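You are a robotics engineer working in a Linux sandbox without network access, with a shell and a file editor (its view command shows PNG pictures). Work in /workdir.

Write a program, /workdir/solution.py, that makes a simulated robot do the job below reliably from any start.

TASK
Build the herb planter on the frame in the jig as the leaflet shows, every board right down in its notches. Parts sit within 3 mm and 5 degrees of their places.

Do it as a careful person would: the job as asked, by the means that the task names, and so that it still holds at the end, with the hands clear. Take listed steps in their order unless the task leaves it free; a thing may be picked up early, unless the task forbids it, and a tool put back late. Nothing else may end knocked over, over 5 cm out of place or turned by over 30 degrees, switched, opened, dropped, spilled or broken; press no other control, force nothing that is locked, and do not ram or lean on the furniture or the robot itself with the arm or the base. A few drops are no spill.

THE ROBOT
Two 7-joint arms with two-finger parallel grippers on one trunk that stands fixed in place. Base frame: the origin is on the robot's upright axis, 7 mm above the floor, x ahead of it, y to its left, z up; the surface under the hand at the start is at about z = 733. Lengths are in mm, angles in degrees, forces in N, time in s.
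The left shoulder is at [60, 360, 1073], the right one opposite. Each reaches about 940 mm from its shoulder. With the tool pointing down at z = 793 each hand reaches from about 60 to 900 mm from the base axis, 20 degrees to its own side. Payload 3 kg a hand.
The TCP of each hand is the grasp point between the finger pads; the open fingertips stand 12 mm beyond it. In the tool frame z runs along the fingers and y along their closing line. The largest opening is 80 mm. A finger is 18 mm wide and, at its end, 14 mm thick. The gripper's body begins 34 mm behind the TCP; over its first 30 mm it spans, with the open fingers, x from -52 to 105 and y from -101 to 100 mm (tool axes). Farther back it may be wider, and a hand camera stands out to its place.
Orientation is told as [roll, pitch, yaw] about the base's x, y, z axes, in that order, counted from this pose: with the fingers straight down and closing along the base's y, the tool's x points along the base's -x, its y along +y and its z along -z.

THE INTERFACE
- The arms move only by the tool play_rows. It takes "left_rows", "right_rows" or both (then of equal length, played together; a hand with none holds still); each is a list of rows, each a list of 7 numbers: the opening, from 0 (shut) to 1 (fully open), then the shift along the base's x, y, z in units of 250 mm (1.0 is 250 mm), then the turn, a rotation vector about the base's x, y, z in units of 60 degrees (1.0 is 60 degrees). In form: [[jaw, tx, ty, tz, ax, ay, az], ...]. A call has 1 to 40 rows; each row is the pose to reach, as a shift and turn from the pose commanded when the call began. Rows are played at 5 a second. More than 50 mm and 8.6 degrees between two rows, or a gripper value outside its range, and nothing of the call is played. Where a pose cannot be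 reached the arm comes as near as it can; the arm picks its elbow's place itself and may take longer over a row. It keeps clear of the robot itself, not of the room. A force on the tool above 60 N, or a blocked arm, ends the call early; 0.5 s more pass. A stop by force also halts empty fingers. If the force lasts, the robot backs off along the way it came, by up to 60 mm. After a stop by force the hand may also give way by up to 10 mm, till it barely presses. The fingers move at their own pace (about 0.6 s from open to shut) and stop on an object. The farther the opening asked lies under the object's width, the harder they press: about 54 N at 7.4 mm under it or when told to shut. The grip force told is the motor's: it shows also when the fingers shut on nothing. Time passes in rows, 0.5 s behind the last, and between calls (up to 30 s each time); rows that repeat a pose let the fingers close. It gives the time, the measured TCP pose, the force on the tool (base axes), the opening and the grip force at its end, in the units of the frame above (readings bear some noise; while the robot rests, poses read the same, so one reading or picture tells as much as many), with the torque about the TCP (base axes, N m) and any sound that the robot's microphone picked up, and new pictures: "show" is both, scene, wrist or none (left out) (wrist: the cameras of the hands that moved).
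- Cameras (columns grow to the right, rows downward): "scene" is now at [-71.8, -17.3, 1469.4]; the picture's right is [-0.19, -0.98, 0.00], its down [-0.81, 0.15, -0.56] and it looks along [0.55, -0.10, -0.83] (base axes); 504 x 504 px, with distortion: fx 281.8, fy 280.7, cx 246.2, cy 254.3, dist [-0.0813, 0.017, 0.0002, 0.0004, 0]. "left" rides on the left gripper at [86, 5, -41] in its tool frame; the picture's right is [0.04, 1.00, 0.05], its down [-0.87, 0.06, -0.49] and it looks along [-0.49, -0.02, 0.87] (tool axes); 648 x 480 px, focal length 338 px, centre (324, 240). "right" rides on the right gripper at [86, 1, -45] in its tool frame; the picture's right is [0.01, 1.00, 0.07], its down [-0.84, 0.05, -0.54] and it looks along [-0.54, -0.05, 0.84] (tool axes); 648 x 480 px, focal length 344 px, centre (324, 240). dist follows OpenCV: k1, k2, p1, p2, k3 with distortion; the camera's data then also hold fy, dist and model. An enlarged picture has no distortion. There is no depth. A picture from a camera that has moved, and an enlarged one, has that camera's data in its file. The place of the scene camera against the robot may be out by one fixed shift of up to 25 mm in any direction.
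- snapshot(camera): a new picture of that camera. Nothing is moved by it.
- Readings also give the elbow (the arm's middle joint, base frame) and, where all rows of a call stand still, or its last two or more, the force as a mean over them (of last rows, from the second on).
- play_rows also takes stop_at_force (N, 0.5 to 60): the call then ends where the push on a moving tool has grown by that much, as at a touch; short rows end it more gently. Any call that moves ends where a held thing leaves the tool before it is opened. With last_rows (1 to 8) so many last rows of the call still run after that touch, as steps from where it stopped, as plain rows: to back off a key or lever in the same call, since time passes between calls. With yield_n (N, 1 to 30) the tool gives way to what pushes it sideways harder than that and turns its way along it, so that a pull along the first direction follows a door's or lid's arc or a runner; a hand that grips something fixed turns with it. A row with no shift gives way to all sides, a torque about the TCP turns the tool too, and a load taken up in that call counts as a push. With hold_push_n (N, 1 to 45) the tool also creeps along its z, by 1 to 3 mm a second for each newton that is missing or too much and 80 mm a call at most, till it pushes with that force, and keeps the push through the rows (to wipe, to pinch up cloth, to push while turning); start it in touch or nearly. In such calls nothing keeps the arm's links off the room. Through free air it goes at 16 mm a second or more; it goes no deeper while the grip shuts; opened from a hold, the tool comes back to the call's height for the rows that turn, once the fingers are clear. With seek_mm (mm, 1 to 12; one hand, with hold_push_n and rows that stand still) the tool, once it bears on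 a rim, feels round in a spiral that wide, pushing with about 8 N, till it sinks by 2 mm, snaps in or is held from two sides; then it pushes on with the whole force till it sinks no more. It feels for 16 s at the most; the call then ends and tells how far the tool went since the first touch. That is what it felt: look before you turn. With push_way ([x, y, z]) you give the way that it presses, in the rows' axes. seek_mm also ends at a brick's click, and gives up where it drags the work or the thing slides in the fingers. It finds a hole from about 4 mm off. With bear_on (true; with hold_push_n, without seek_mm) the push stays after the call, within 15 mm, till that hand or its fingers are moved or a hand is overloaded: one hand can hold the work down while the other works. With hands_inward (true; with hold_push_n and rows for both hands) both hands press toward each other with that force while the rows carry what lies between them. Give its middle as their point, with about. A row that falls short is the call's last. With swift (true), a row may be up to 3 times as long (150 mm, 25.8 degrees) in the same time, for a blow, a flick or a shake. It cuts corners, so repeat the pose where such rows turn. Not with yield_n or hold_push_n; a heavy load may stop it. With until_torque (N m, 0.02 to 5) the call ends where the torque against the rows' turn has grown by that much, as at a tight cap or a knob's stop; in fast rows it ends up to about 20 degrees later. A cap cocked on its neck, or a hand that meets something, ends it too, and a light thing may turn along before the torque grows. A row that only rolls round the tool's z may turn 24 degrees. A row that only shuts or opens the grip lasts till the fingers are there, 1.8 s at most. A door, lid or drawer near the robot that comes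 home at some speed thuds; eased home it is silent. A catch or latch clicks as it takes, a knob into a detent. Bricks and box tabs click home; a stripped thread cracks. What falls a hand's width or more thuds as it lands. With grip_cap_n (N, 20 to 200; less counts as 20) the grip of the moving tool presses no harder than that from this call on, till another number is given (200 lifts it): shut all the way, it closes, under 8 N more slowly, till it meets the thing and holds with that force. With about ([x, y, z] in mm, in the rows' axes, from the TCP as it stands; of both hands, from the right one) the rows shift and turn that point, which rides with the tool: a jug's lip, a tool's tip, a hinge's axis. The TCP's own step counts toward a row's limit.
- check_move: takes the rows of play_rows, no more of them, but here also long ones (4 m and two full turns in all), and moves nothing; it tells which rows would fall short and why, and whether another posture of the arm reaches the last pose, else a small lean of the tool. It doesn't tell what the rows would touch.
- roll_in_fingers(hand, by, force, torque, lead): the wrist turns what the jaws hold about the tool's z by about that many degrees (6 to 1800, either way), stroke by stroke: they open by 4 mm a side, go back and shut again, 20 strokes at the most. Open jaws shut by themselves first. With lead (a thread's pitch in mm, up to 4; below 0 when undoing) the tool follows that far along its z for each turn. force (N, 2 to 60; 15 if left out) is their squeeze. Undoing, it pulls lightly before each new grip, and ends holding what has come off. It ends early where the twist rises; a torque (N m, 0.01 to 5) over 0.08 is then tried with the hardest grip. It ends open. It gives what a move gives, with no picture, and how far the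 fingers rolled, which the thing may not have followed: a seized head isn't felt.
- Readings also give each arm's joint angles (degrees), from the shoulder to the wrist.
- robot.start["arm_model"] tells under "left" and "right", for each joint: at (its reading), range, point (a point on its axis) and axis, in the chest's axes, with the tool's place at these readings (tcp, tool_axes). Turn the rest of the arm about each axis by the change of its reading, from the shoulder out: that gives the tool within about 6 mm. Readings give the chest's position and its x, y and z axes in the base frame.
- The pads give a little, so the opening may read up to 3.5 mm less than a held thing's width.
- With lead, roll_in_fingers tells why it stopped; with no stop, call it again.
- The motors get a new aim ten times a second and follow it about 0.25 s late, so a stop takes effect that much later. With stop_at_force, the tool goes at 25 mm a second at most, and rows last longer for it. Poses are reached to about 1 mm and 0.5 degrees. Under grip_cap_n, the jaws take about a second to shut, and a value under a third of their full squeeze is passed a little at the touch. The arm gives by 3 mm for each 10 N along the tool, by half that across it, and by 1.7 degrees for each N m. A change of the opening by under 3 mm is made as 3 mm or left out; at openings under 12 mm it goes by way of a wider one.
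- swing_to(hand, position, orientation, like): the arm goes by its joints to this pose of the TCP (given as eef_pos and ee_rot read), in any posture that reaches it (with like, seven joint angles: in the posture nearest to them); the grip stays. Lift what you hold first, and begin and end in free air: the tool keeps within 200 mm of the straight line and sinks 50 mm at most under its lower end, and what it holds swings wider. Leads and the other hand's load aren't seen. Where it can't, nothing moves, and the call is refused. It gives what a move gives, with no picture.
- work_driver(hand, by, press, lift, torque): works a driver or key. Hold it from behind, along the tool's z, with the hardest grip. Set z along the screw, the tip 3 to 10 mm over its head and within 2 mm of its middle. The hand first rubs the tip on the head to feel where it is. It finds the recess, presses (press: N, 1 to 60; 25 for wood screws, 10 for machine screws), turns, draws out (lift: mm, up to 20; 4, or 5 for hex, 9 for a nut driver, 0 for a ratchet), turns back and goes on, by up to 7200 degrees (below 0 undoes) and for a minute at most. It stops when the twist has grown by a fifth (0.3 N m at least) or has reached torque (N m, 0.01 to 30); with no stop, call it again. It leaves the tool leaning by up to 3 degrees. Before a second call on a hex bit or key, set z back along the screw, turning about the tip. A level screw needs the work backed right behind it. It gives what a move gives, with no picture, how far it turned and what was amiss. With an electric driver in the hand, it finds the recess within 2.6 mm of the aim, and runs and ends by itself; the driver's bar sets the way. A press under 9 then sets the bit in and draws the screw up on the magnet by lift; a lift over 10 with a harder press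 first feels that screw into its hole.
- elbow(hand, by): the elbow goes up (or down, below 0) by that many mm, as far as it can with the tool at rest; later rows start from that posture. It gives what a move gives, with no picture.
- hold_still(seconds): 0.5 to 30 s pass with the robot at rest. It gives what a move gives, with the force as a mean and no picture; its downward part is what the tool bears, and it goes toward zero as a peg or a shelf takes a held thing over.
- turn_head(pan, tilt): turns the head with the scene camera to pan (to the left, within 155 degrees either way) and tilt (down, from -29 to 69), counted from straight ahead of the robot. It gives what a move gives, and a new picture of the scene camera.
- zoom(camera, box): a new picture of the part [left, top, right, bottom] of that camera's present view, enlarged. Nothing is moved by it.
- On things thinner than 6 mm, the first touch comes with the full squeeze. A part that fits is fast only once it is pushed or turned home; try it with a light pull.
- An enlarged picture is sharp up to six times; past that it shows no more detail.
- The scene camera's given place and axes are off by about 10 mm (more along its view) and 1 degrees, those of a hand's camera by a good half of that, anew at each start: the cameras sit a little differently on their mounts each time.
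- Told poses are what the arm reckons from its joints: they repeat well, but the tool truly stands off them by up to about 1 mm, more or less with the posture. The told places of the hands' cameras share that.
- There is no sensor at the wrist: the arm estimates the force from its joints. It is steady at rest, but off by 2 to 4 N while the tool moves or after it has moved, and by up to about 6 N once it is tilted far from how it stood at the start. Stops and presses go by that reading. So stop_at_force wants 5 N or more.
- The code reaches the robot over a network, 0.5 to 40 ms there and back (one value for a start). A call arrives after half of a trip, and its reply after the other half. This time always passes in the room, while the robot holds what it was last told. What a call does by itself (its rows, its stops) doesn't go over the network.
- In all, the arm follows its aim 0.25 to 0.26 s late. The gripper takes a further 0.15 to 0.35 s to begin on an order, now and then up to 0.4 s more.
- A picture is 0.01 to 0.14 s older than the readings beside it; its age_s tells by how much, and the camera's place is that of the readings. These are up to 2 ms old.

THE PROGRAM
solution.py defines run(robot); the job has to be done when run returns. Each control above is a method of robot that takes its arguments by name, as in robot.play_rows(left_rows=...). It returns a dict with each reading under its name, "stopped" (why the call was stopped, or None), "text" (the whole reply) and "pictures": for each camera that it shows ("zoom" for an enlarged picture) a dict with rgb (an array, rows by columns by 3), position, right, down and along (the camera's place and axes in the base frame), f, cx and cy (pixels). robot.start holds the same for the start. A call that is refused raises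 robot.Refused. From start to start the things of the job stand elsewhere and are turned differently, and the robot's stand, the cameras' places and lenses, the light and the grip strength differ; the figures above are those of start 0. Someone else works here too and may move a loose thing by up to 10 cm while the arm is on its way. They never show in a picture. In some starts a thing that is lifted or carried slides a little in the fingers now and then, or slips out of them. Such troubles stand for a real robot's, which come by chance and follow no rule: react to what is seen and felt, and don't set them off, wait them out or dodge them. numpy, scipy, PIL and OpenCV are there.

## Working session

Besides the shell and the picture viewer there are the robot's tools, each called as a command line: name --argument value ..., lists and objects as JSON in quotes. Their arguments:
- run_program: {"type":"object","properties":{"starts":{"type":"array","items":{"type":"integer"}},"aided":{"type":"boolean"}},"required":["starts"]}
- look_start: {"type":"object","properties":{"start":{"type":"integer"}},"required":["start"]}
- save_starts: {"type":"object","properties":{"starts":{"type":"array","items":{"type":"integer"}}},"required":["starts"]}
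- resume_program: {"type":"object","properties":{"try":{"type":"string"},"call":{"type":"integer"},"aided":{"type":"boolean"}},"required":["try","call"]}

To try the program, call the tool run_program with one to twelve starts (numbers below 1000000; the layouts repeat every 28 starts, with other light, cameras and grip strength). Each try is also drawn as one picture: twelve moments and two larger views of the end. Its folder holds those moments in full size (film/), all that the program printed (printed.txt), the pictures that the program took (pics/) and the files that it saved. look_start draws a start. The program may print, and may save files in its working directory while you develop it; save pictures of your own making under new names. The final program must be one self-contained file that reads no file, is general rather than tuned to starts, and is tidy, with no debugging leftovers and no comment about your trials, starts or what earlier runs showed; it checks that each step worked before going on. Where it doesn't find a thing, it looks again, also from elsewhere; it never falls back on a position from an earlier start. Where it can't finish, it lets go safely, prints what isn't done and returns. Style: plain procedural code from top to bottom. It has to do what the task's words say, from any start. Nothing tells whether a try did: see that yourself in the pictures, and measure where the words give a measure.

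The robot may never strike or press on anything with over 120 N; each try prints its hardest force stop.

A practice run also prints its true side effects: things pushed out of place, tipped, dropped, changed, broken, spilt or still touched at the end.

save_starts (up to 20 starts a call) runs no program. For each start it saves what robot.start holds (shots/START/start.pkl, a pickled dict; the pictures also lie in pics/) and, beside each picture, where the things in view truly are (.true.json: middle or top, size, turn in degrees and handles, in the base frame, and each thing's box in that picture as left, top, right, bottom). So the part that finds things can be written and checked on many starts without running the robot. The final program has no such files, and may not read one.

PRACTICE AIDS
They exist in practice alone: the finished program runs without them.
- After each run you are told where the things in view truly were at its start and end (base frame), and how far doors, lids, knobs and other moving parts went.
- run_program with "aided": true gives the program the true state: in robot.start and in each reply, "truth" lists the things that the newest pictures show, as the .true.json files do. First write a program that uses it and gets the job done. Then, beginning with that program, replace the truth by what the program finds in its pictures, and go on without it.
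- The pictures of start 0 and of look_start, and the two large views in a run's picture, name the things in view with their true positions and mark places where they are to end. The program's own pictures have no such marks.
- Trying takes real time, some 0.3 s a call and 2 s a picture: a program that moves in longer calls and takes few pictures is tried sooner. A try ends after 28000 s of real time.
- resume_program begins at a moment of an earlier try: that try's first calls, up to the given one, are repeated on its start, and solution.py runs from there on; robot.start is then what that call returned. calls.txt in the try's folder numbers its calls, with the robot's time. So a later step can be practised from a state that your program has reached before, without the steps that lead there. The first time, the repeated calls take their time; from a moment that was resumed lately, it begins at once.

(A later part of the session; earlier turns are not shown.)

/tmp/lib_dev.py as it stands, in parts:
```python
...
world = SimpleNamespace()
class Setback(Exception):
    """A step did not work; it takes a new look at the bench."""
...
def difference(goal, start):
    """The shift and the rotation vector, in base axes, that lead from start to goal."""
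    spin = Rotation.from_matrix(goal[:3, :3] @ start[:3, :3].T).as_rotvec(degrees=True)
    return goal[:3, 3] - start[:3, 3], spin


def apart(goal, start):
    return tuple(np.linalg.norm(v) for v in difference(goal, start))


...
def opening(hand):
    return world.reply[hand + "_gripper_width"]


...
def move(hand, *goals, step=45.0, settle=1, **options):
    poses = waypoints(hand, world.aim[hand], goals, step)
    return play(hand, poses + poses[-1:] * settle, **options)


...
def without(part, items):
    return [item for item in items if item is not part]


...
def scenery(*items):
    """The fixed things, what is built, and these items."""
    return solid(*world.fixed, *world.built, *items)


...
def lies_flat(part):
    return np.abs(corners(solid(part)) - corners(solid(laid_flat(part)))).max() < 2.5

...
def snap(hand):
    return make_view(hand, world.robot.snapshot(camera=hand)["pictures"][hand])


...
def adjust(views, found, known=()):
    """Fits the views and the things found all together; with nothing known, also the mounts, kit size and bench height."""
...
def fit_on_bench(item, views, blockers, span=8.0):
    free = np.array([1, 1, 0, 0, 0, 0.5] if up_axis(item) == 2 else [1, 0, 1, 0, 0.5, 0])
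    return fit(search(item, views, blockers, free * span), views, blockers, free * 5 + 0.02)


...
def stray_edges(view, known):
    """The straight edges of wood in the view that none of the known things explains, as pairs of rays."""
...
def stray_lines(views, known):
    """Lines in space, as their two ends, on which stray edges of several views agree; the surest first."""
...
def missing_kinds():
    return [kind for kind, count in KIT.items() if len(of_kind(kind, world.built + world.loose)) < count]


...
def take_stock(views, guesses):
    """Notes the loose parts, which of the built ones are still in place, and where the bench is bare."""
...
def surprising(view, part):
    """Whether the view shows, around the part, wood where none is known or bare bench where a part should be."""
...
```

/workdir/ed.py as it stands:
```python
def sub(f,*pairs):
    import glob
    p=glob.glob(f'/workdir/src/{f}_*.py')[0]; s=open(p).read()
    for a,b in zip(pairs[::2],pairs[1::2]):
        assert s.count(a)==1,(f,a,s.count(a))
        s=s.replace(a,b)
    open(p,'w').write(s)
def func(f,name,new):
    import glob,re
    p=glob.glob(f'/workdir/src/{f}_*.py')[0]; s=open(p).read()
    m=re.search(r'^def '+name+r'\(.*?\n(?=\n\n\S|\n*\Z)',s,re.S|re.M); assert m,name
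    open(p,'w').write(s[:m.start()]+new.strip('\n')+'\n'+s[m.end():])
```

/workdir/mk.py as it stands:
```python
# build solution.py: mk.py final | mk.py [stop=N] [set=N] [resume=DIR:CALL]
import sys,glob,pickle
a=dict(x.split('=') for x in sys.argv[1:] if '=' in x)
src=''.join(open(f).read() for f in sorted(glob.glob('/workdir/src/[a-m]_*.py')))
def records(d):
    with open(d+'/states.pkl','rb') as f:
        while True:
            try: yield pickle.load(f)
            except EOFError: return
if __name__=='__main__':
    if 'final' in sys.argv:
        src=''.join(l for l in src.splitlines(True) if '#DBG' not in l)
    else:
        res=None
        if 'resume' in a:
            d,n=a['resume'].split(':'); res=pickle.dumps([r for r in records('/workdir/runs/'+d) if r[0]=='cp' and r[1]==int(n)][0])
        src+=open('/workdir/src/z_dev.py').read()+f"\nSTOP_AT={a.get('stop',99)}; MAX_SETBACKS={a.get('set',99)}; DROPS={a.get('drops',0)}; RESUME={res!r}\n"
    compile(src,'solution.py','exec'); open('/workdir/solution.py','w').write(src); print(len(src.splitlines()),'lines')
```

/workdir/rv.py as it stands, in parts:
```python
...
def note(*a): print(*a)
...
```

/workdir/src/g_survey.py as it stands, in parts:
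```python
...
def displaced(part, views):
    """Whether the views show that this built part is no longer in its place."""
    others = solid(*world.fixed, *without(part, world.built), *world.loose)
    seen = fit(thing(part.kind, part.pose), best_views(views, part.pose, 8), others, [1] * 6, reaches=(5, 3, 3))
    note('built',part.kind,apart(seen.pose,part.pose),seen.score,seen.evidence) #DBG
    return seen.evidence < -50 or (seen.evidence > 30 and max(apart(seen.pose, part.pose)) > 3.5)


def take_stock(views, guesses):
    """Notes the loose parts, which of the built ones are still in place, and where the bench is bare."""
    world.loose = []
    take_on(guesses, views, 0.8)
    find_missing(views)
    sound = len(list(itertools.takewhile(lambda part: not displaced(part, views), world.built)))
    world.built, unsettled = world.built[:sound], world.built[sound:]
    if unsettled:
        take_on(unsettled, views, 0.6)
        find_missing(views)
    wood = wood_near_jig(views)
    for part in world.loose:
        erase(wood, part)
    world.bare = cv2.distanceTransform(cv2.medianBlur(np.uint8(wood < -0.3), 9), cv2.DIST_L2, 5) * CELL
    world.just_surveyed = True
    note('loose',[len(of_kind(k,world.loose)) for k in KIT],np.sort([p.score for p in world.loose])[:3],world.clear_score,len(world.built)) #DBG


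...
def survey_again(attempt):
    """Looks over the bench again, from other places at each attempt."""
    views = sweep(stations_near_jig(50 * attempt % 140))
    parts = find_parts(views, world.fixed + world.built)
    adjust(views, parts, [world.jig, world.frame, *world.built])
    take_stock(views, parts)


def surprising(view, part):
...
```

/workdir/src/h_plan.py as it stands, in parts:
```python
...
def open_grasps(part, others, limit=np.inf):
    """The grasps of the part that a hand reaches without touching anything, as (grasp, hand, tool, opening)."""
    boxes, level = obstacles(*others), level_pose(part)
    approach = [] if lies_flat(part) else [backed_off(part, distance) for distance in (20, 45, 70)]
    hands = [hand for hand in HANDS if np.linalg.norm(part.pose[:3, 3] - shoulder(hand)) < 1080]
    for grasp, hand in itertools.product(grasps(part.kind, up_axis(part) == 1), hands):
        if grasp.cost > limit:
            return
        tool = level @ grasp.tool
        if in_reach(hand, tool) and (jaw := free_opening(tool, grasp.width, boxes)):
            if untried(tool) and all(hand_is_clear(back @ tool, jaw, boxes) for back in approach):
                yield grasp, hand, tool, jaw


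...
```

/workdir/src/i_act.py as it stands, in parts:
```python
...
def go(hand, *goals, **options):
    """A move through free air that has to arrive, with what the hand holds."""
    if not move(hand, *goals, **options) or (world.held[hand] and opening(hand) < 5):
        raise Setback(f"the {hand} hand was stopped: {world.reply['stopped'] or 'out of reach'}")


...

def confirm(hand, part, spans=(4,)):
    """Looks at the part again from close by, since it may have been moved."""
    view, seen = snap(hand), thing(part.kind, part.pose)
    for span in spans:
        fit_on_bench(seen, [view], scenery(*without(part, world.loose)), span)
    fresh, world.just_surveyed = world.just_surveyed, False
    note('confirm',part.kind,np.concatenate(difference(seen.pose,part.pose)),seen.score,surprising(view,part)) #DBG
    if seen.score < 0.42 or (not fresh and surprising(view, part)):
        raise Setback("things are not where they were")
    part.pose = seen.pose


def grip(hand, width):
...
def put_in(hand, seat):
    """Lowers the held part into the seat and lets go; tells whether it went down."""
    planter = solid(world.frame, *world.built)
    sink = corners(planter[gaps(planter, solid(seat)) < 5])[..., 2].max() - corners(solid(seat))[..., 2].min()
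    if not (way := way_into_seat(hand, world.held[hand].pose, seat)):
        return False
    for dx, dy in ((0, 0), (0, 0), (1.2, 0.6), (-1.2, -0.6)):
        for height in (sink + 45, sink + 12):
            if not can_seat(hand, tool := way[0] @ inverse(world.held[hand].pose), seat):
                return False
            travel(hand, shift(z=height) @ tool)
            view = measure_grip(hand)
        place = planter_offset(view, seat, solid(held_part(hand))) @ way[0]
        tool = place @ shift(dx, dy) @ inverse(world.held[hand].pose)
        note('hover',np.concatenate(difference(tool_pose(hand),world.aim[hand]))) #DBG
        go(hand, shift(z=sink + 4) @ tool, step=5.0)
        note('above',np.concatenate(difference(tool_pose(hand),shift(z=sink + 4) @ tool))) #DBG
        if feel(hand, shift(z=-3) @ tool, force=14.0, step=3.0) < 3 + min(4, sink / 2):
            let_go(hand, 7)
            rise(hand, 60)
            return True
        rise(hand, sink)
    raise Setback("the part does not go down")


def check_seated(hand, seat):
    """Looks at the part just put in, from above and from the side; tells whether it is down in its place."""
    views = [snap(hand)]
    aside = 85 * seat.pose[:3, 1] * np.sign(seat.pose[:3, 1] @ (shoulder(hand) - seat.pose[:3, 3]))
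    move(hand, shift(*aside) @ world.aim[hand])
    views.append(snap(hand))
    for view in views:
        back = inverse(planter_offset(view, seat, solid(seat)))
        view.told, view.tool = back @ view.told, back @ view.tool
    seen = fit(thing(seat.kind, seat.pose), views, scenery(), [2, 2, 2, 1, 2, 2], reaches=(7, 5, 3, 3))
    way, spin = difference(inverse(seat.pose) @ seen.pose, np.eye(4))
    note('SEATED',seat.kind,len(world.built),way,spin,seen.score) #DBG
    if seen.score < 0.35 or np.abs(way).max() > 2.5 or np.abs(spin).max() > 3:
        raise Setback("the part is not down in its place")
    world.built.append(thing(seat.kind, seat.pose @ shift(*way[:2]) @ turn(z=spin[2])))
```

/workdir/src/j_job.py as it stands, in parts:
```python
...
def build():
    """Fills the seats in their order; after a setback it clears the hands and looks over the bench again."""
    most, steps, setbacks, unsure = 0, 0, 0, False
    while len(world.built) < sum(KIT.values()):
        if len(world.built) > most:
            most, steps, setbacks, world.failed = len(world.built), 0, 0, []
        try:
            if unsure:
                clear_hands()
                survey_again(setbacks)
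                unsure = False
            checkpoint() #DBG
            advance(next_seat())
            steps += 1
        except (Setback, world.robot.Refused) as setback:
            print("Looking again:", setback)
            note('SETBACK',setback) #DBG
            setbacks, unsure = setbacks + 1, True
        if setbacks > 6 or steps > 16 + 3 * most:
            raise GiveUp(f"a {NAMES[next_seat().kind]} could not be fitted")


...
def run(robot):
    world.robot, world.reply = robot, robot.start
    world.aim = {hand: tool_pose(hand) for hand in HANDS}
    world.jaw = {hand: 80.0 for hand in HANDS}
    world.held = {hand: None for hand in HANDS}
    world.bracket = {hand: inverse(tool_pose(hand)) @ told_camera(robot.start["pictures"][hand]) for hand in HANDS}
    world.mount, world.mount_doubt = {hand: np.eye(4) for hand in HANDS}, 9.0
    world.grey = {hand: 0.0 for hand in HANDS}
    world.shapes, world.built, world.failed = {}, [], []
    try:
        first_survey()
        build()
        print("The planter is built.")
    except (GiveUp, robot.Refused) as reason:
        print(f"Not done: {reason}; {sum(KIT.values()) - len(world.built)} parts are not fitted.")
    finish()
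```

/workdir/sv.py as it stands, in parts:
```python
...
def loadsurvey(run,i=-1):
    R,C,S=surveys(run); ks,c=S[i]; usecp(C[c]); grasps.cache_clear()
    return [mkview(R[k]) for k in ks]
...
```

```bash
cd /workdir && python - <<'EOF'
import glob,re,collections,numpy as np
np.set_printoptions(precision=2,suppress=True)
n=collections.defaultdict(list)
for d in sorted(glob.glob('/workdir/runs/02[23]_*')):
    for l in open(d+'/log.txt'):
        if ' SEATED ' in l:
            w=re.sub(r'[\[\]]',' ',l).split(); n[w[3]].append([float(x) for x in w[5:12]])
for k,v in n.items():
    v=np.array(v); print(k,len(v),'mean',v.mean(0),'sd',v.std(0)[:6],'max',np.abs(v).max(0)[:6],v[:,6].min())
EOF
ls runs/023_start32; ls *.py | tr '\n' ' '
```

```text
slat 72 mean [ 0.31  0.13  0.13  0.3   0.09 -0.02  0.81] sd [0.34 0.44 0.13 0.24 0.17 0.16] max [1.23 0.99 0.51 1.36 0.81 0.36] 0.73
long 139 mean [-0.22  0.23 -0.02 -0.    0.09  0.05  0.76] sd [0.41 0.33 0.39 0.5  0.18 0.17] max [1.14 1.23 1.3  1.26 0.5  0.49] 0.56
short 138 mean [ 0.44  0.08 -0.11  0.06 -0.1   0.01  0.73] sd [0.39 0.37 0.28 0.51 0.2  0.19] max [1.27 1.18 0.93 1.49 0.78 0.53] 0.53
strip 46 mean [-0.31  0.24 -0.19 -0.11  0.03  0.09  0.76] sd [0.37 0.35 0.5  0.67 0.19 0.16] max [1.04 0.92 1.95 1.47 0.66 0.46] 0.67
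cap 46 mean [-0.37  0.29  0.42 -0.04 -0.01 -0.01  0.75] sd [0.37 0.36 0.53 0.26 0.21 0.19] max [1.41 1.02 1.94 0.69 0.61 0.51] 0.62
calls.txt
film
film.png
log.txt
pics
printed.txt
solution.py
states.pkl
dev.py e1.py e2.py e3.py e4.py e40.py e41.py e42.py e43.py e44.py e5.py e6.py e6b.py e7.py ed.py fk.py fs.py mk.py mont.py rv.py rv2.py solution.py sv.py t1.py t10.py t11.py t12.py t13.py t14.py t15.py t16.py t17.py t18.py t19.py t2.py t20.py t21.py t22.py t23.py t24.py t25.py t26.py t27.py t28.py t29.py t3.py t30.py t31.py t32.py t33.py t4.py t5.py t6.py t7.py t8.py t9.py 
```

```bash
cd /workdir && cat > e45.py <<'EOF'
from ed import *
sub('h','approach = [] if lies_flat(part) else [backed_off','approach = [backed_off')
sub('i','((0, 0), (0, 0), (1.2, 0.6), (-1.2, -0.6))','((0, 0), (0, 0), (2, 0.7), (-2, -0.7))','np.abs(way).max() > 2.5 or','np.any(np.abs(way) > (2, 2, 2.8)) or')
sub('g','''    return seen.evidence < -50 or (seen.evidence > 30 and max(apart(seen.pose, part.pose)) > 3.5)
''','''    gone = seen.score < 0.35 and seen.evidence < -25
    return gone or (seen.evidence > 30 and np.any(np.greater(apart(seen.pose, part.pose), (2.3, 3.5))))
''')
sub('i','''    if not move(hand, *goals, **options) or (world.held[hand] and opening(hand) < 5):
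        raise Setback(f"the {hand} hand was stopped: {world.reply['stopped'] or 'out of reach'}")
''','''    if not move(hand, *goals, **options):
        raise Setback(world.reply["stopped"] or f"the {hand} hand did not reach")
    if world.held[hand] and opening(hand) < 5:
        raise Setback("the part has slipped out")
''')
EOF
python e45.py; python mk.py final; grep -h " confirm " runs/02[23]_*/log.txt | grep -c True;  grep " confirm " runs/02[23]_*/log.txt | grep True | cut -c1-120; grep -h "in hand" runs/02[123]_*/log.txt | sed 's/[][]/ /g' | awk '{m=0; for(i=5;i<=10;i++) if($i*$i>m) m=$i*$i; if(m>9) print}' | sed 's/  */ /g' | head -40
```

```text
1603 lines
6
runs/022_start97/log.txt:  83  153.3 confirm cap [ 0.19 -1.46  0.    0.    0.   -9.06] 0.79 True
runs/023_start40/log.txt:  61  119.1 confirm cap [-1.39  0.53 -0.    0.   -0.    0.12] 0.79 True
runs/023_start40/log.txt:  66  131.8 confirm cap [-0.74 -1.31 -0.01  0.   -0.    0.01] 0.78 True
runs/023_start40/log.txt: 120  213.3 confirm cap [-0.5  -0.72 -0.    0.   -0.   -0.03] 0.78 True
runs/023_start40/log.txt: 181  306.1 confirm cap [-0.24  0.44 -0.    0.   -0.   -0.16] 0.73 True
runs/023_start68/log.txt:  83  153.5 confirm cap [ 5.92 -1.82  0.01  0.   -0.   -7.28] 0.8 True
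 342 512.7 in hand -1.05 0.35 -3.65 -0.09 1.44 0.12 0.55 0.64
 151 233.4 in hand -0.31 -0.53 -4.91 -0.39 2.41 0.68 0.25 0.66
 318 490.4 in hand 0.2 -0.45 -4.86 0.02 -1.28 -0.04 0.15 0.74
 81 140.1 in hand 0.03 0.59 3.93 -1.15 -1.15 0.59 0.35 0.38
 71 135.5 in hand 0.2 -0.16 -3.32 -0.16 -1.33 -0.15 0.46 0.62
 158 260.6 in hand 0.47 -6.24 0.01 -0.06 0.05 -2.98 0.62 0.62
 380 591.9 in hand 0.06 -4.35 -0.02 -0.04 0.11 -4.26 0.53 0.66
 413 635.8 in hand -0.28 -4.63 0.1 -0.01 -0.11 4.69 0.54 0.72
 437 692.2 in hand 0.92 0.02 1.15 -0.16 -3.97 0.27 0.56 0.76
 444 699.0 in hand 1.65 0.01 1.14 -0.11 -6.77 0.08 0.49 0.78
 451 705.8 in hand 1.84 -0.02 0.99 -0.03 -6.56 0.23 0.47 0.77
 458 712.2 in hand 1.08 0.03 0.74 0.01 -4.16 -0. 0.5 0.78
 529 814.5 in hand 1.01 0.13 1.48 0.09 -4.53 0.38 0.5 0.73
 536 821.2 in hand 1.72 -0.02 1. 0.03 -7.03 -0.03 0.44 0.79
 543 828.0 in hand 1.7 0.03 1.64 -0.09 -6.26 0.08 0.55 0.78
 74 132.3 in hand 0.34 -0.15 -3.96 -1.89 2.41 -0.17 0.54 0.56
 431 672.6 in hand 0.8 3.39 0.29 -0.22 0.13 -3.51 0.74 0.74
 808 1194.0 in hand 1.22 -1.34 -14.63 -0.18 -6.93 0.77 0.36 0.59
 444 644.0 in hand 0.23 -2.49 0.07 0.01 -0.25 4.02 0.41 0.61
 537 785.5 in hand -0.17 -3.7 -0.1 -0.02 0.08 -4.69 0.25 0.74
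```

```bash
cd /workdir && cat > e46.py <<'EOF'
from ed import *
func('i','confirm','''
def confirm(hand, part, spans=(4,)):
    """Looks at the part again from close by, since it may have been moved."""
    view = snap(hand)
    was=part.pose #DBG
    for span in spans:
        fit_on_bench(part, [view], scenery(*without(part, world.loose)), span)
    fresh, world.just_surveyed = world.just_surveyed, False
    note('confirm',part.kind,np.concatenate(difference(part.pose,was)),part.score,surprising(view,part)) #DBG
    if part.score < 0.42 or (not fresh and surprising(view, part)):
        raise Setback("things are not where they were")
''')
sub('g','''    world.just_surveyed = True
''','','''    adjust(views, parts, [world.jig, world.frame, *world.built])
    take_stock(views, parts)
''','''    adjust(views, parts, [world.jig, world.frame, *world.built])
    take_stock(views, parts)
    world.just_surveyed = True
''','50 * attempt % 140','50 * (attempt + 1) % 140')
sub('j','0, 0, 0, False','0, 0, 0, bool(missing_kinds())','world.shapes, world.built, world.failed = {}, [], []','world.shapes, world.built, world.failed, world.just_surveyed = {}, [], [], False')
EOF
python e46.py; cat > t34.py <<'EOF'
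from sv import *
import resource
V=loadsurvey('023_start56',0)
for k in (1,2,4,8,19):
    known=world.fixed+world.loose[k:]; n=[len(stray_edges(v,known)) for v in V]; print(k,sum(n),max(n))
    if sum(n)<1600:
        t0=time.time(); L=list(itertools.islice(stray_lines(V,known),12)); print(len(L),time.time()-t0,resource.getrusage(0).ru_maxrss/1e3)
EOF
python t34.py
```

```text
1 653 75
12 1.183502197265625 369.756
2 770 91
12 1.4082162380218506 591.292
4 952 99
12 1.788090705871582 787.832
8 1300 113
12 3.549793243408203 1920.808
19 2359 152
```

```bash
cd /workdir && wc -l src/*.py && cat src/f_find.py
```

```text
   85 src/a_base.py
  133 src/b_arms.py
  216 src/c_shapes.py
  150 src/d_camera.py
  152 src/e_fit.py
  213 src/f_find.py
  141 src/g_survey.py
  198 src/h_plan.py
  234 src/i_act.py
  108 src/j_job.py
   38 src/t_survey.py
   97 src/z_dev.py
 1765 total

# ---------------------------------------------------------------- finding things on the bench

CELL = 2.0
GRID = np.stack(np.meshgrid(np.arange(150, 1250, CELL), np.arange(-1100, 1100, CELL)), axis=-1)
LEAFLET_LEAN = 29.0
POSTURES = [(kind, roll) for kind in ("slat", "long", "short", "strip", "cap") for roll in (0, 90)] + [("strip", -90)]


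def cells(points):
    return (np.asarray(points)[..., :2] - GRID[0, 0]) / CELL


def around(item, x0, x1, y0, y1):
    """The map's cells within these bounds in the item's own axes."""
    local = (GRID - item.pose[:2, 3]) @ item.pose[:2, :2]
    return np.all((local > (x0, y0)) & (local < (x1, y1)), axis=2)


def carve(views, measure, height):
    """A map of the least that any view shows of a measure at this height: tall things leave only their footprint."""
    points = np.dstack([GRID, np.full(GRID.shape[:2], world.bench + height)])
    least = np.full(GRID.shape[:2], np.nan, np.float32)
    for view in views:
        image = np.where(finger_mask(view), np.nan, measure(view)).astype(np.float32)
        least = np.fmin(least, sample(image, project(view, points)[0], np.nan))
    return least


def wood_map(views):
    """1 on wood, -1 on the bare bench, 0 where it is neither or unseen."""
    return np.clip(np.nan_to_num(carve(views, woodness, 11.5) / 0.09), -1, 1)


def wood_near_jig(views):
    return np.where(around(world.jig, -660, 660, -395, 420), wood_map(views), 0)


def erase(wood, item):
    outline = cv2.convexHull(cells(corners(solid(item), 2.0)).reshape(-1, 2).round().astype(np.int32))
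    cv2.fillConvexPoly(wood, outline, -1.0)


def blobs(mask, width):
    """The places of the mask's patches that are at least this wide, largest first."""
    disc = cv2.getStructuringElement(cv2.MORPH_ELLIPSE, (int(width / CELL) | 1,) * 2)
    labels, _ = ndimage.label(cv2.morphologyEx(np.uint8(mask), cv2.MORPH_OPEN, disc))
    patches = [GRID[box][labels[box] == n + 1] for n, box in enumerate(ndimage.find_objects(labels))]
    return sorted(patches, key=len, reverse=True)


def best_rectangles(wood, blob, sizes):
    """For each size the (score, x, y, yaw) on the blob with most wood inside and least around; 2 is perfect."""
    middle = cells((blob.min(axis=0) + blob.max(axis=0)) / 2)
    radius = int(np.linalg.norm(cells(blob) - middle, axis=1).max() + 25)
    own = np.zeros_like(wood)
    own[tuple(cells(blob).round().astype(int).T[::-1])] = 1
    best = [(-9.0, 0, 0, 0)] * len(sizes)
    for yaw in np.arange(0, 180, 2.0):
        to_map = (shift(*middle) @ turn(z=yaw) @ shift(-radius, -radius))[:2, [0, 1, 3]]
        patch, inside = (cv2.warpAffine(image, to_map, (2 * radius,) * 2, flags=cv2.WARP_INVERSE_MAP | cv2.INTER_LINEAR)
                         for image in (wood, own))
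        for n, size in enumerate(sizes):
            inner = (np.array(size) / CELL).astype(int) | 1
            core, whole = (cv2.boxFilter(patch, -1, tuple(map(int, k)), normalize=False) for k in (inner, inner + 6))
            score = core / inner.prod() - (whole - core) / ((inner + 6).prod() - inner.prod()) - 9 * (inside < 0.5)
            _, top, _, spot = cv2.minMaxLoc(score)
            best[n] = max(best[n], (top, *(to_map @ (*spot, 1) * CELL + GRID[0, 0]), yaw))
    return best


def best_views(views, pose, count):
    """The views nearest to a pose among those that have it in the picture."""
    def badness(view):
        outside = np.abs(project(view, pose[:3, 3])[0] - view.centre) > view.centre
        return apart(view.told, pose)[0] + 300 * outside.any()
    return sorted(views, key=badness)[:count]


def fit_on_bench(item, views, blockers, span=8.0):
    free = np.array([1, 1, 0, 0, 0, 0.5] if up_axis(item) == 2 else [1, 0, 1, 0, 0.5, 0])
    return fit(search(item, views, blockers, free * span), views, blockers, free * 5 + 0.02)


def ranked(guesses, views, blockers):
    """The guesses fitted to the views, the likeliest first."""
    views = best_views(views, guesses[0].pose, 6)
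    return sorted((fit_on_bench(guess, views, blockers) for guess in guesses), key=lambda guess: -guess.evidence)


def find_parts(views, known):
    """The loose parts that explain the wood in the views, apart from the known things."""
    wood, choices, tried = wood_near_jig(views), [], set()
    for item in known:
        erase(wood, item)
    sizes = [2 * world.shapes[kind].half[[0, 2 if roll else 1]] for kind, roll in POSTURES]
    while fresh := [b for b in blobs(wood > 0.6, 6) if 150 < len(b) < 15000 and b.tobytes() not in tried]:
        for blob in fresh:
            tried.add(blob.tobytes())
            matches = zip(POSTURES, best_rectangles(wood, blob, sizes))
            guesses = [on_bench(kind, *place, roll) for (kind, roll), (score, *place) in matches if score > 0.75]
            if guesses and (guesses := ranked(guesses, views, solid(*known, *(c[0] for c in choices))))[0].score > 0.35:
                choices.append(guesses[:4])
                erase(wood, guesses[0])
    for guesses in choices:
        guesses[:] = ranked(guesses, views, solid(*known, *(c[0] for c in choices if c is not guesses)))
    return [guesses[0] for guesses in choices if guesses[0].score > 0.4]


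def find_jig(views, wood):
    """The jig and the frame in it; the long parts' length gives the kit's size beforehand."""
    outlines = [sorted(cv2.minAreaRect(np.float32(blob))[1]) for blob in blobs(wood > 0.6, 6)]
    lengths = [length - CELL for width, length in outlines if width < 50 and 200 < length < 280]
    if not lengths:
        return []
    set_scale(np.median(lengths) / 240)
    frames = []
    for blob in blobs(cv2.blur(wood, (9, 9)) > 0.3, 120):
        score, x, y, yaw = best_rectangles(wood, blob, [2 * world.shapes["jig"].half[:2]])[0]
        for offset in itertools.product((-14, 0, 14), repeat=2) if score > 0.8 else ():
            frame = thing("frame", shift(x, y, world.bench) @ turn(z=yaw - 180) @ shift(*offset))
            frames.append(fit_on_bench(frame, best_views(views, shift(x, y, world.bench), 4), solid()))
    frame = max(frames, key=lambda guess: guess.score, default=None)
    return [thing("jig", frame.pose), frame] if frame and frame.score > 0.35 else []


def find_leaflet(views):
    """The white card that leans back behind the jig, found by its foot on the bench."""
    def darkness(view):
        blue, red = view.smooth[..., 2], redness(view)
        return np.median(blue[red < np.percentile(red, 25)]) / (blue + 1)

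    def white_beside(line, y):
        return sample(white, cells(apply(line @ shift(y=y), np.outer(along, (1, 0, 0)))))

    white = np.clip(np.nan_to_num(0.8 - carve(views, darkness, 2)) / 0.3, 0, 1) * (carve(views, redness, 2) < 0.15)
    along = np.arange(-480, 480, CELL)
    lines = (world.jig.pose @ shift(0, y, 2) @ turn(z=yaw / 2) for y in range(150, 420, 2) for yaw in range(-24, 25))
    foot = max(lines, key=lambda line: np.sum(white_beside(line, 2) - white_beside(line, -2)))
    runs = ndimage.label(ndimage.median_filter(white_beside(foot, 5), 5) > 0.5)[0]
    card = max((along[runs == n + 1] for n in range(runs.max())), key=len, default=[])
    if len(card) * CELL < 250:
        return []
    world.shapes["leaflet"] = make_shape([block(card[0], card[-1], 0, 60, 0, 400)], (0, 0, 0), 1.0)
    return [thing("leaflet", foot @ turn(x=-LEAFLET_LEAN))]


# ---------------------------------------------------------------- finding parts that lean or lie on other things

def stray_edges(view, known):
    """The straight edges of wood in the view that none of the known things explains, as pairs of rays."""
    detector, wood = cv2.createLineSegmentDetector(), woodness(view)
    images = view.rgb[..., 0], np.uint8(np.clip(128 + 300 * wood, 0, 255))
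    ends = np.concatenate([detector.detect(np.ascontiguousarray(image))[0] for image in images]).reshape(-1, 2, 2)
    ends = ends[np.linalg.norm(ends[:, 1] - ends[:, 0], axis=1) > 22]
    stray = cv2.dilate(np.uint8(wood > 0.06), np.ones((7, 7)))
    stray[finger_mask(view) | silhouette(view, solid(*of_kind("leaflet", known)))] = 0
    for item in known:
        pixels, depth = project(view, apply(item.pose, world.shapes[item.kind].edges))
        cv2.polylines(stray, list(pixels[depth.min(axis=1) > 30].round().astype(np.int32)), False, 0, 2)
    along = np.linspace(0, 1, 12)[:, None]
    ends = ends[sample(stray, ends[:, :1] * (1 - along) + ends[:, 1:] * along).mean(axis=1) > 0.4]
    return rays(view, ends.reshape(-1, 2)).reshape(-1, 2, 3) @ camera(view)[:3, :3].T


def stray_lines(views, known):
    """Lines in space, as their two ends, on which stray edges of several views agree; the surest first."""
    edges = [stray_edges(view, known) for view in views]
    owner = np.repeat(np.arange(len(views)), [len(pairs) for pairs in edges])
    edges, eyes = np.concatenate(edges), np.array([camera(view)[:3, 3] for view in views])[owner]
    ahead, along = edges.mean(axis=1), (edges[:, 1] - edges[:, 0]) / 2
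    normals = np.cross(ahead, along) / np.linalg.norm(np.cross(ahead, along), axis=1, keepdims=True)
    axes = np.stack([normals, *(v / np.sum(v ** 2, axis=1, keepdims=True) for v in (along, ahead))], axis=1)

    def cover(lines, numbers):
        """The share of each line that the edge with this number lies over."""
        off, aside, depth = np.einsum("nij,nkj->ink", axes[numbers], lines - eyes[numbers, None])
        share = np.ptp(np.clip(aside / depth, -1, 1), axis=1) / (np.ptp(aside / depth, axis=1) + 1e-9)
        return share * np.all(np.abs(off) < depth / 300, axis=1)

    a, b = np.nonzero((owner[:, None] != owner) & (np.abs(normals @ normals.T) < 0.97))
    reach = np.sum((eyes[b] - eyes[a]) * normals[b], axis=1)[:, None] / np.einsum("nkj,nj->nk", edges[a], normals[b])
    lines = eyes[a, None] + reach[..., None] * edges[a]
    local = apply(inverse(world.jig.pose), lines)
    lines = lines[np.all((local > (-660, -395, -3)) & (local < (660, 330, 230)), axis=(1, 2)) & (cover(lines, b) > 0.6)]
    line, edge = np.nonzero(np.all(np.abs(lines @ normals.T - np.sum(eyes * normals, axis=1)) < 2, axis=1))
    shares, lengths = cover(lines[line], edge), np.linalg.norm(lines[:, 1] - lines[:, 0], axis=1)
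    while len(lines):
        votes = np.zeros((len(lines), len(views)))
        np.maximum.at(votes, (line, owner[edge]), shares)
        support = (votes.sum(axis=1) - 2) * np.sqrt(lengths)
        if support.max() < 6:
            return
        yield lines[np.argmax(support)]
        shares[np.isin(edge, edge[(line == np.argmax(support)) & (shares > 0)])] = 0


def part_along(line, kind, views, blockers):
    """The best fit of such a part with one of its long edges on the line."""
    length, across, height = world.shapes[kind].half
    way = line[1] - line[0]
    on_line = (shift(*line.mean(axis=0)) @ turn(z=np.degrees(np.arctan2(way[1], way[0])))
               @ turn(y=-np.degrees(np.arctan2(way[2], np.hypot(*way[:2])))))
    views, play_room = best_views(views, on_line, 7), max(length - np.linalg.norm(way) / 2, 0)
    guesses = [thing(kind, on_line @ turn(x=roll) @ shift(0, side * across, face * height))
               for roll in range(0, 360, 12) for side in (-1, 1) for face in ((-1, 1) if kind == "strip" else (1,))]
    guesses = [fit(guess, views, blockers, [0.1] * 6, reaches=(5,)) for guess in guesses
               if guess.pose[2, 3] > world.bench + 4]
    guesses = [thing(kind, guess.pose @ shift(along)) for guess in sorted(guesses, key=lambda guess: -guess.evidence)[:3]
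               for along in np.linspace(-play_room, play_room, int(play_room / 12) + 2)]
    guesses = [fit(search(guess, views, blockers, [14, 0, 0, 0, 0, 0]), views, blockers, [5] * 6, reaches=(6, 4, 3, 3))
               for guess in guesses]
    return max(guesses, key=lambda guess: guess.evidence)
```

```bash
cd /workdir && cat ed.py mk.py t34.py t28.py; ls runs | tail -30; free -m
```

```text
def sub(f,*pairs):
    import glob
    p=glob.glob(f'/workdir/src/{f}_*.py')[0]; s=open(p).read()
    for a,b in zip(pairs[::2],pairs[1::2]):
        assert s.count(a)==1,(f,a,s.count(a))
        s=s.replace(a,b)
    open(p,'w').write(s)
def func(f,name,new):
    import glob,re
    p=glob.glob(f'/workdir/src/{f}_*.py')[0]; s=open(p).read()
    m=re.search(r'^def '+name+r'\(.*?\n(?=\n\n\S|\n*\Z)',s,re.S|re.M); assert m,name
    open(p,'w').write(s[:m.start()]+new.strip('\n')+'\n'+s[m.end():])
# build solution.py: mk.py final | mk.py [stop=N] [set=N] [resume=DIR:CALL]
import sys,glob,pickle
a=dict(x.split('=') for x in sys.argv[1:] if '=' in x)
src=''.join(open(f).read() for f in sorted(glob.glob('/workdir/src/[a-m]_*.py')))
def records(d):
    with open(d+'/states.pkl','rb') as f:
        while True:
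            try: yield pickle.load(f)
            except EOFError: return
if __name__=='__main__':
    if 'final' in sys.argv:
        src=''.join(l for l in src.splitlines(True) if '#DBG' not in l)
    else:
        res=None
        if 'resume' in a:
            d,n=a['resume'].split(':'); res=pickle.dumps([r for r in records('/workdir/runs/'+d) if r[0]=='cp' and r[1]==int(n)][0])
        src+=open('/workdir/src/z_dev.py').read()+f"\nSTOP_AT={a.get('stop',99)}; MAX_SETBACKS={a.get('set',99)}; DROPS={a.get('drops',0)}; RESUME={res!r}\n"
    compile(src,'solution.py','exec'); open('/workdir/solution.py','w').write(src); print(len(src.splitlines()),'lines')
from sv import *
import resource
V=loadsurvey('023_start56',0)
for k in (1,2,4,8,19):
    known=world.fixed+world.loose[k:]; n=[len(stray_edges(v,known)) for v in V]; print(k,sum(n),max(n))
    if sum(n)<1600:
        t0=time.time(); L=list(itertools.islice(stray_lines(V,known),12)); print(len(L),time.time()-t0,resource.getrusage(0).ru_maxrss/1e3)
from sv import *
for a in sys.argv[1:]:
    run,i=a.split(':'); R,C,S=surveys(run); i=int(i)
    V=loadsurvey(run,i); T=truths(V); t0=time.time()
    if not hasattr(world,'clear_score') or run<'02':
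        world.grey={h:0. for h in HANDS}; balance_colours(V); world.clear_score=np.median([p.score for p in C[S[0][1]][2]['loose']])
    print('==',a,len(V),len(S))
    told=[v.told for v in V]; s0=world.scale
    P=find_parts(V,world.fixed+world.built); t1=time.time()
    adjust(V,P,[world.jig,world.frame,*world.built]); print('t %.0f %.0f'%(t1-t0,time.time()-t1),'moved',np.max([apart(v.told,t) for v,t in zip(V,told)],axis=0),world.scale-s0)
    take_stock(V,P); print('t %.0f'%(time.time()-t0))
021_start45
021_start46
021_start47
021_start66
021_start72
021_start97
022_start38
022_start40
022_start42
022_start44
022_start45
022_start47
022_start57
022_start61
022_start67
022_start71
022_start74
022_start97
023_start30
023_start31
023_start32
023_start34
023_start35
023_start36
023_start40
023_start56
023_start65
023_start68
023_start73
023_start95
               total        used        free      shared  buff/cache   available
Mem:            3983         354        3373          13         503        3628
Swap:              0           0           0
```

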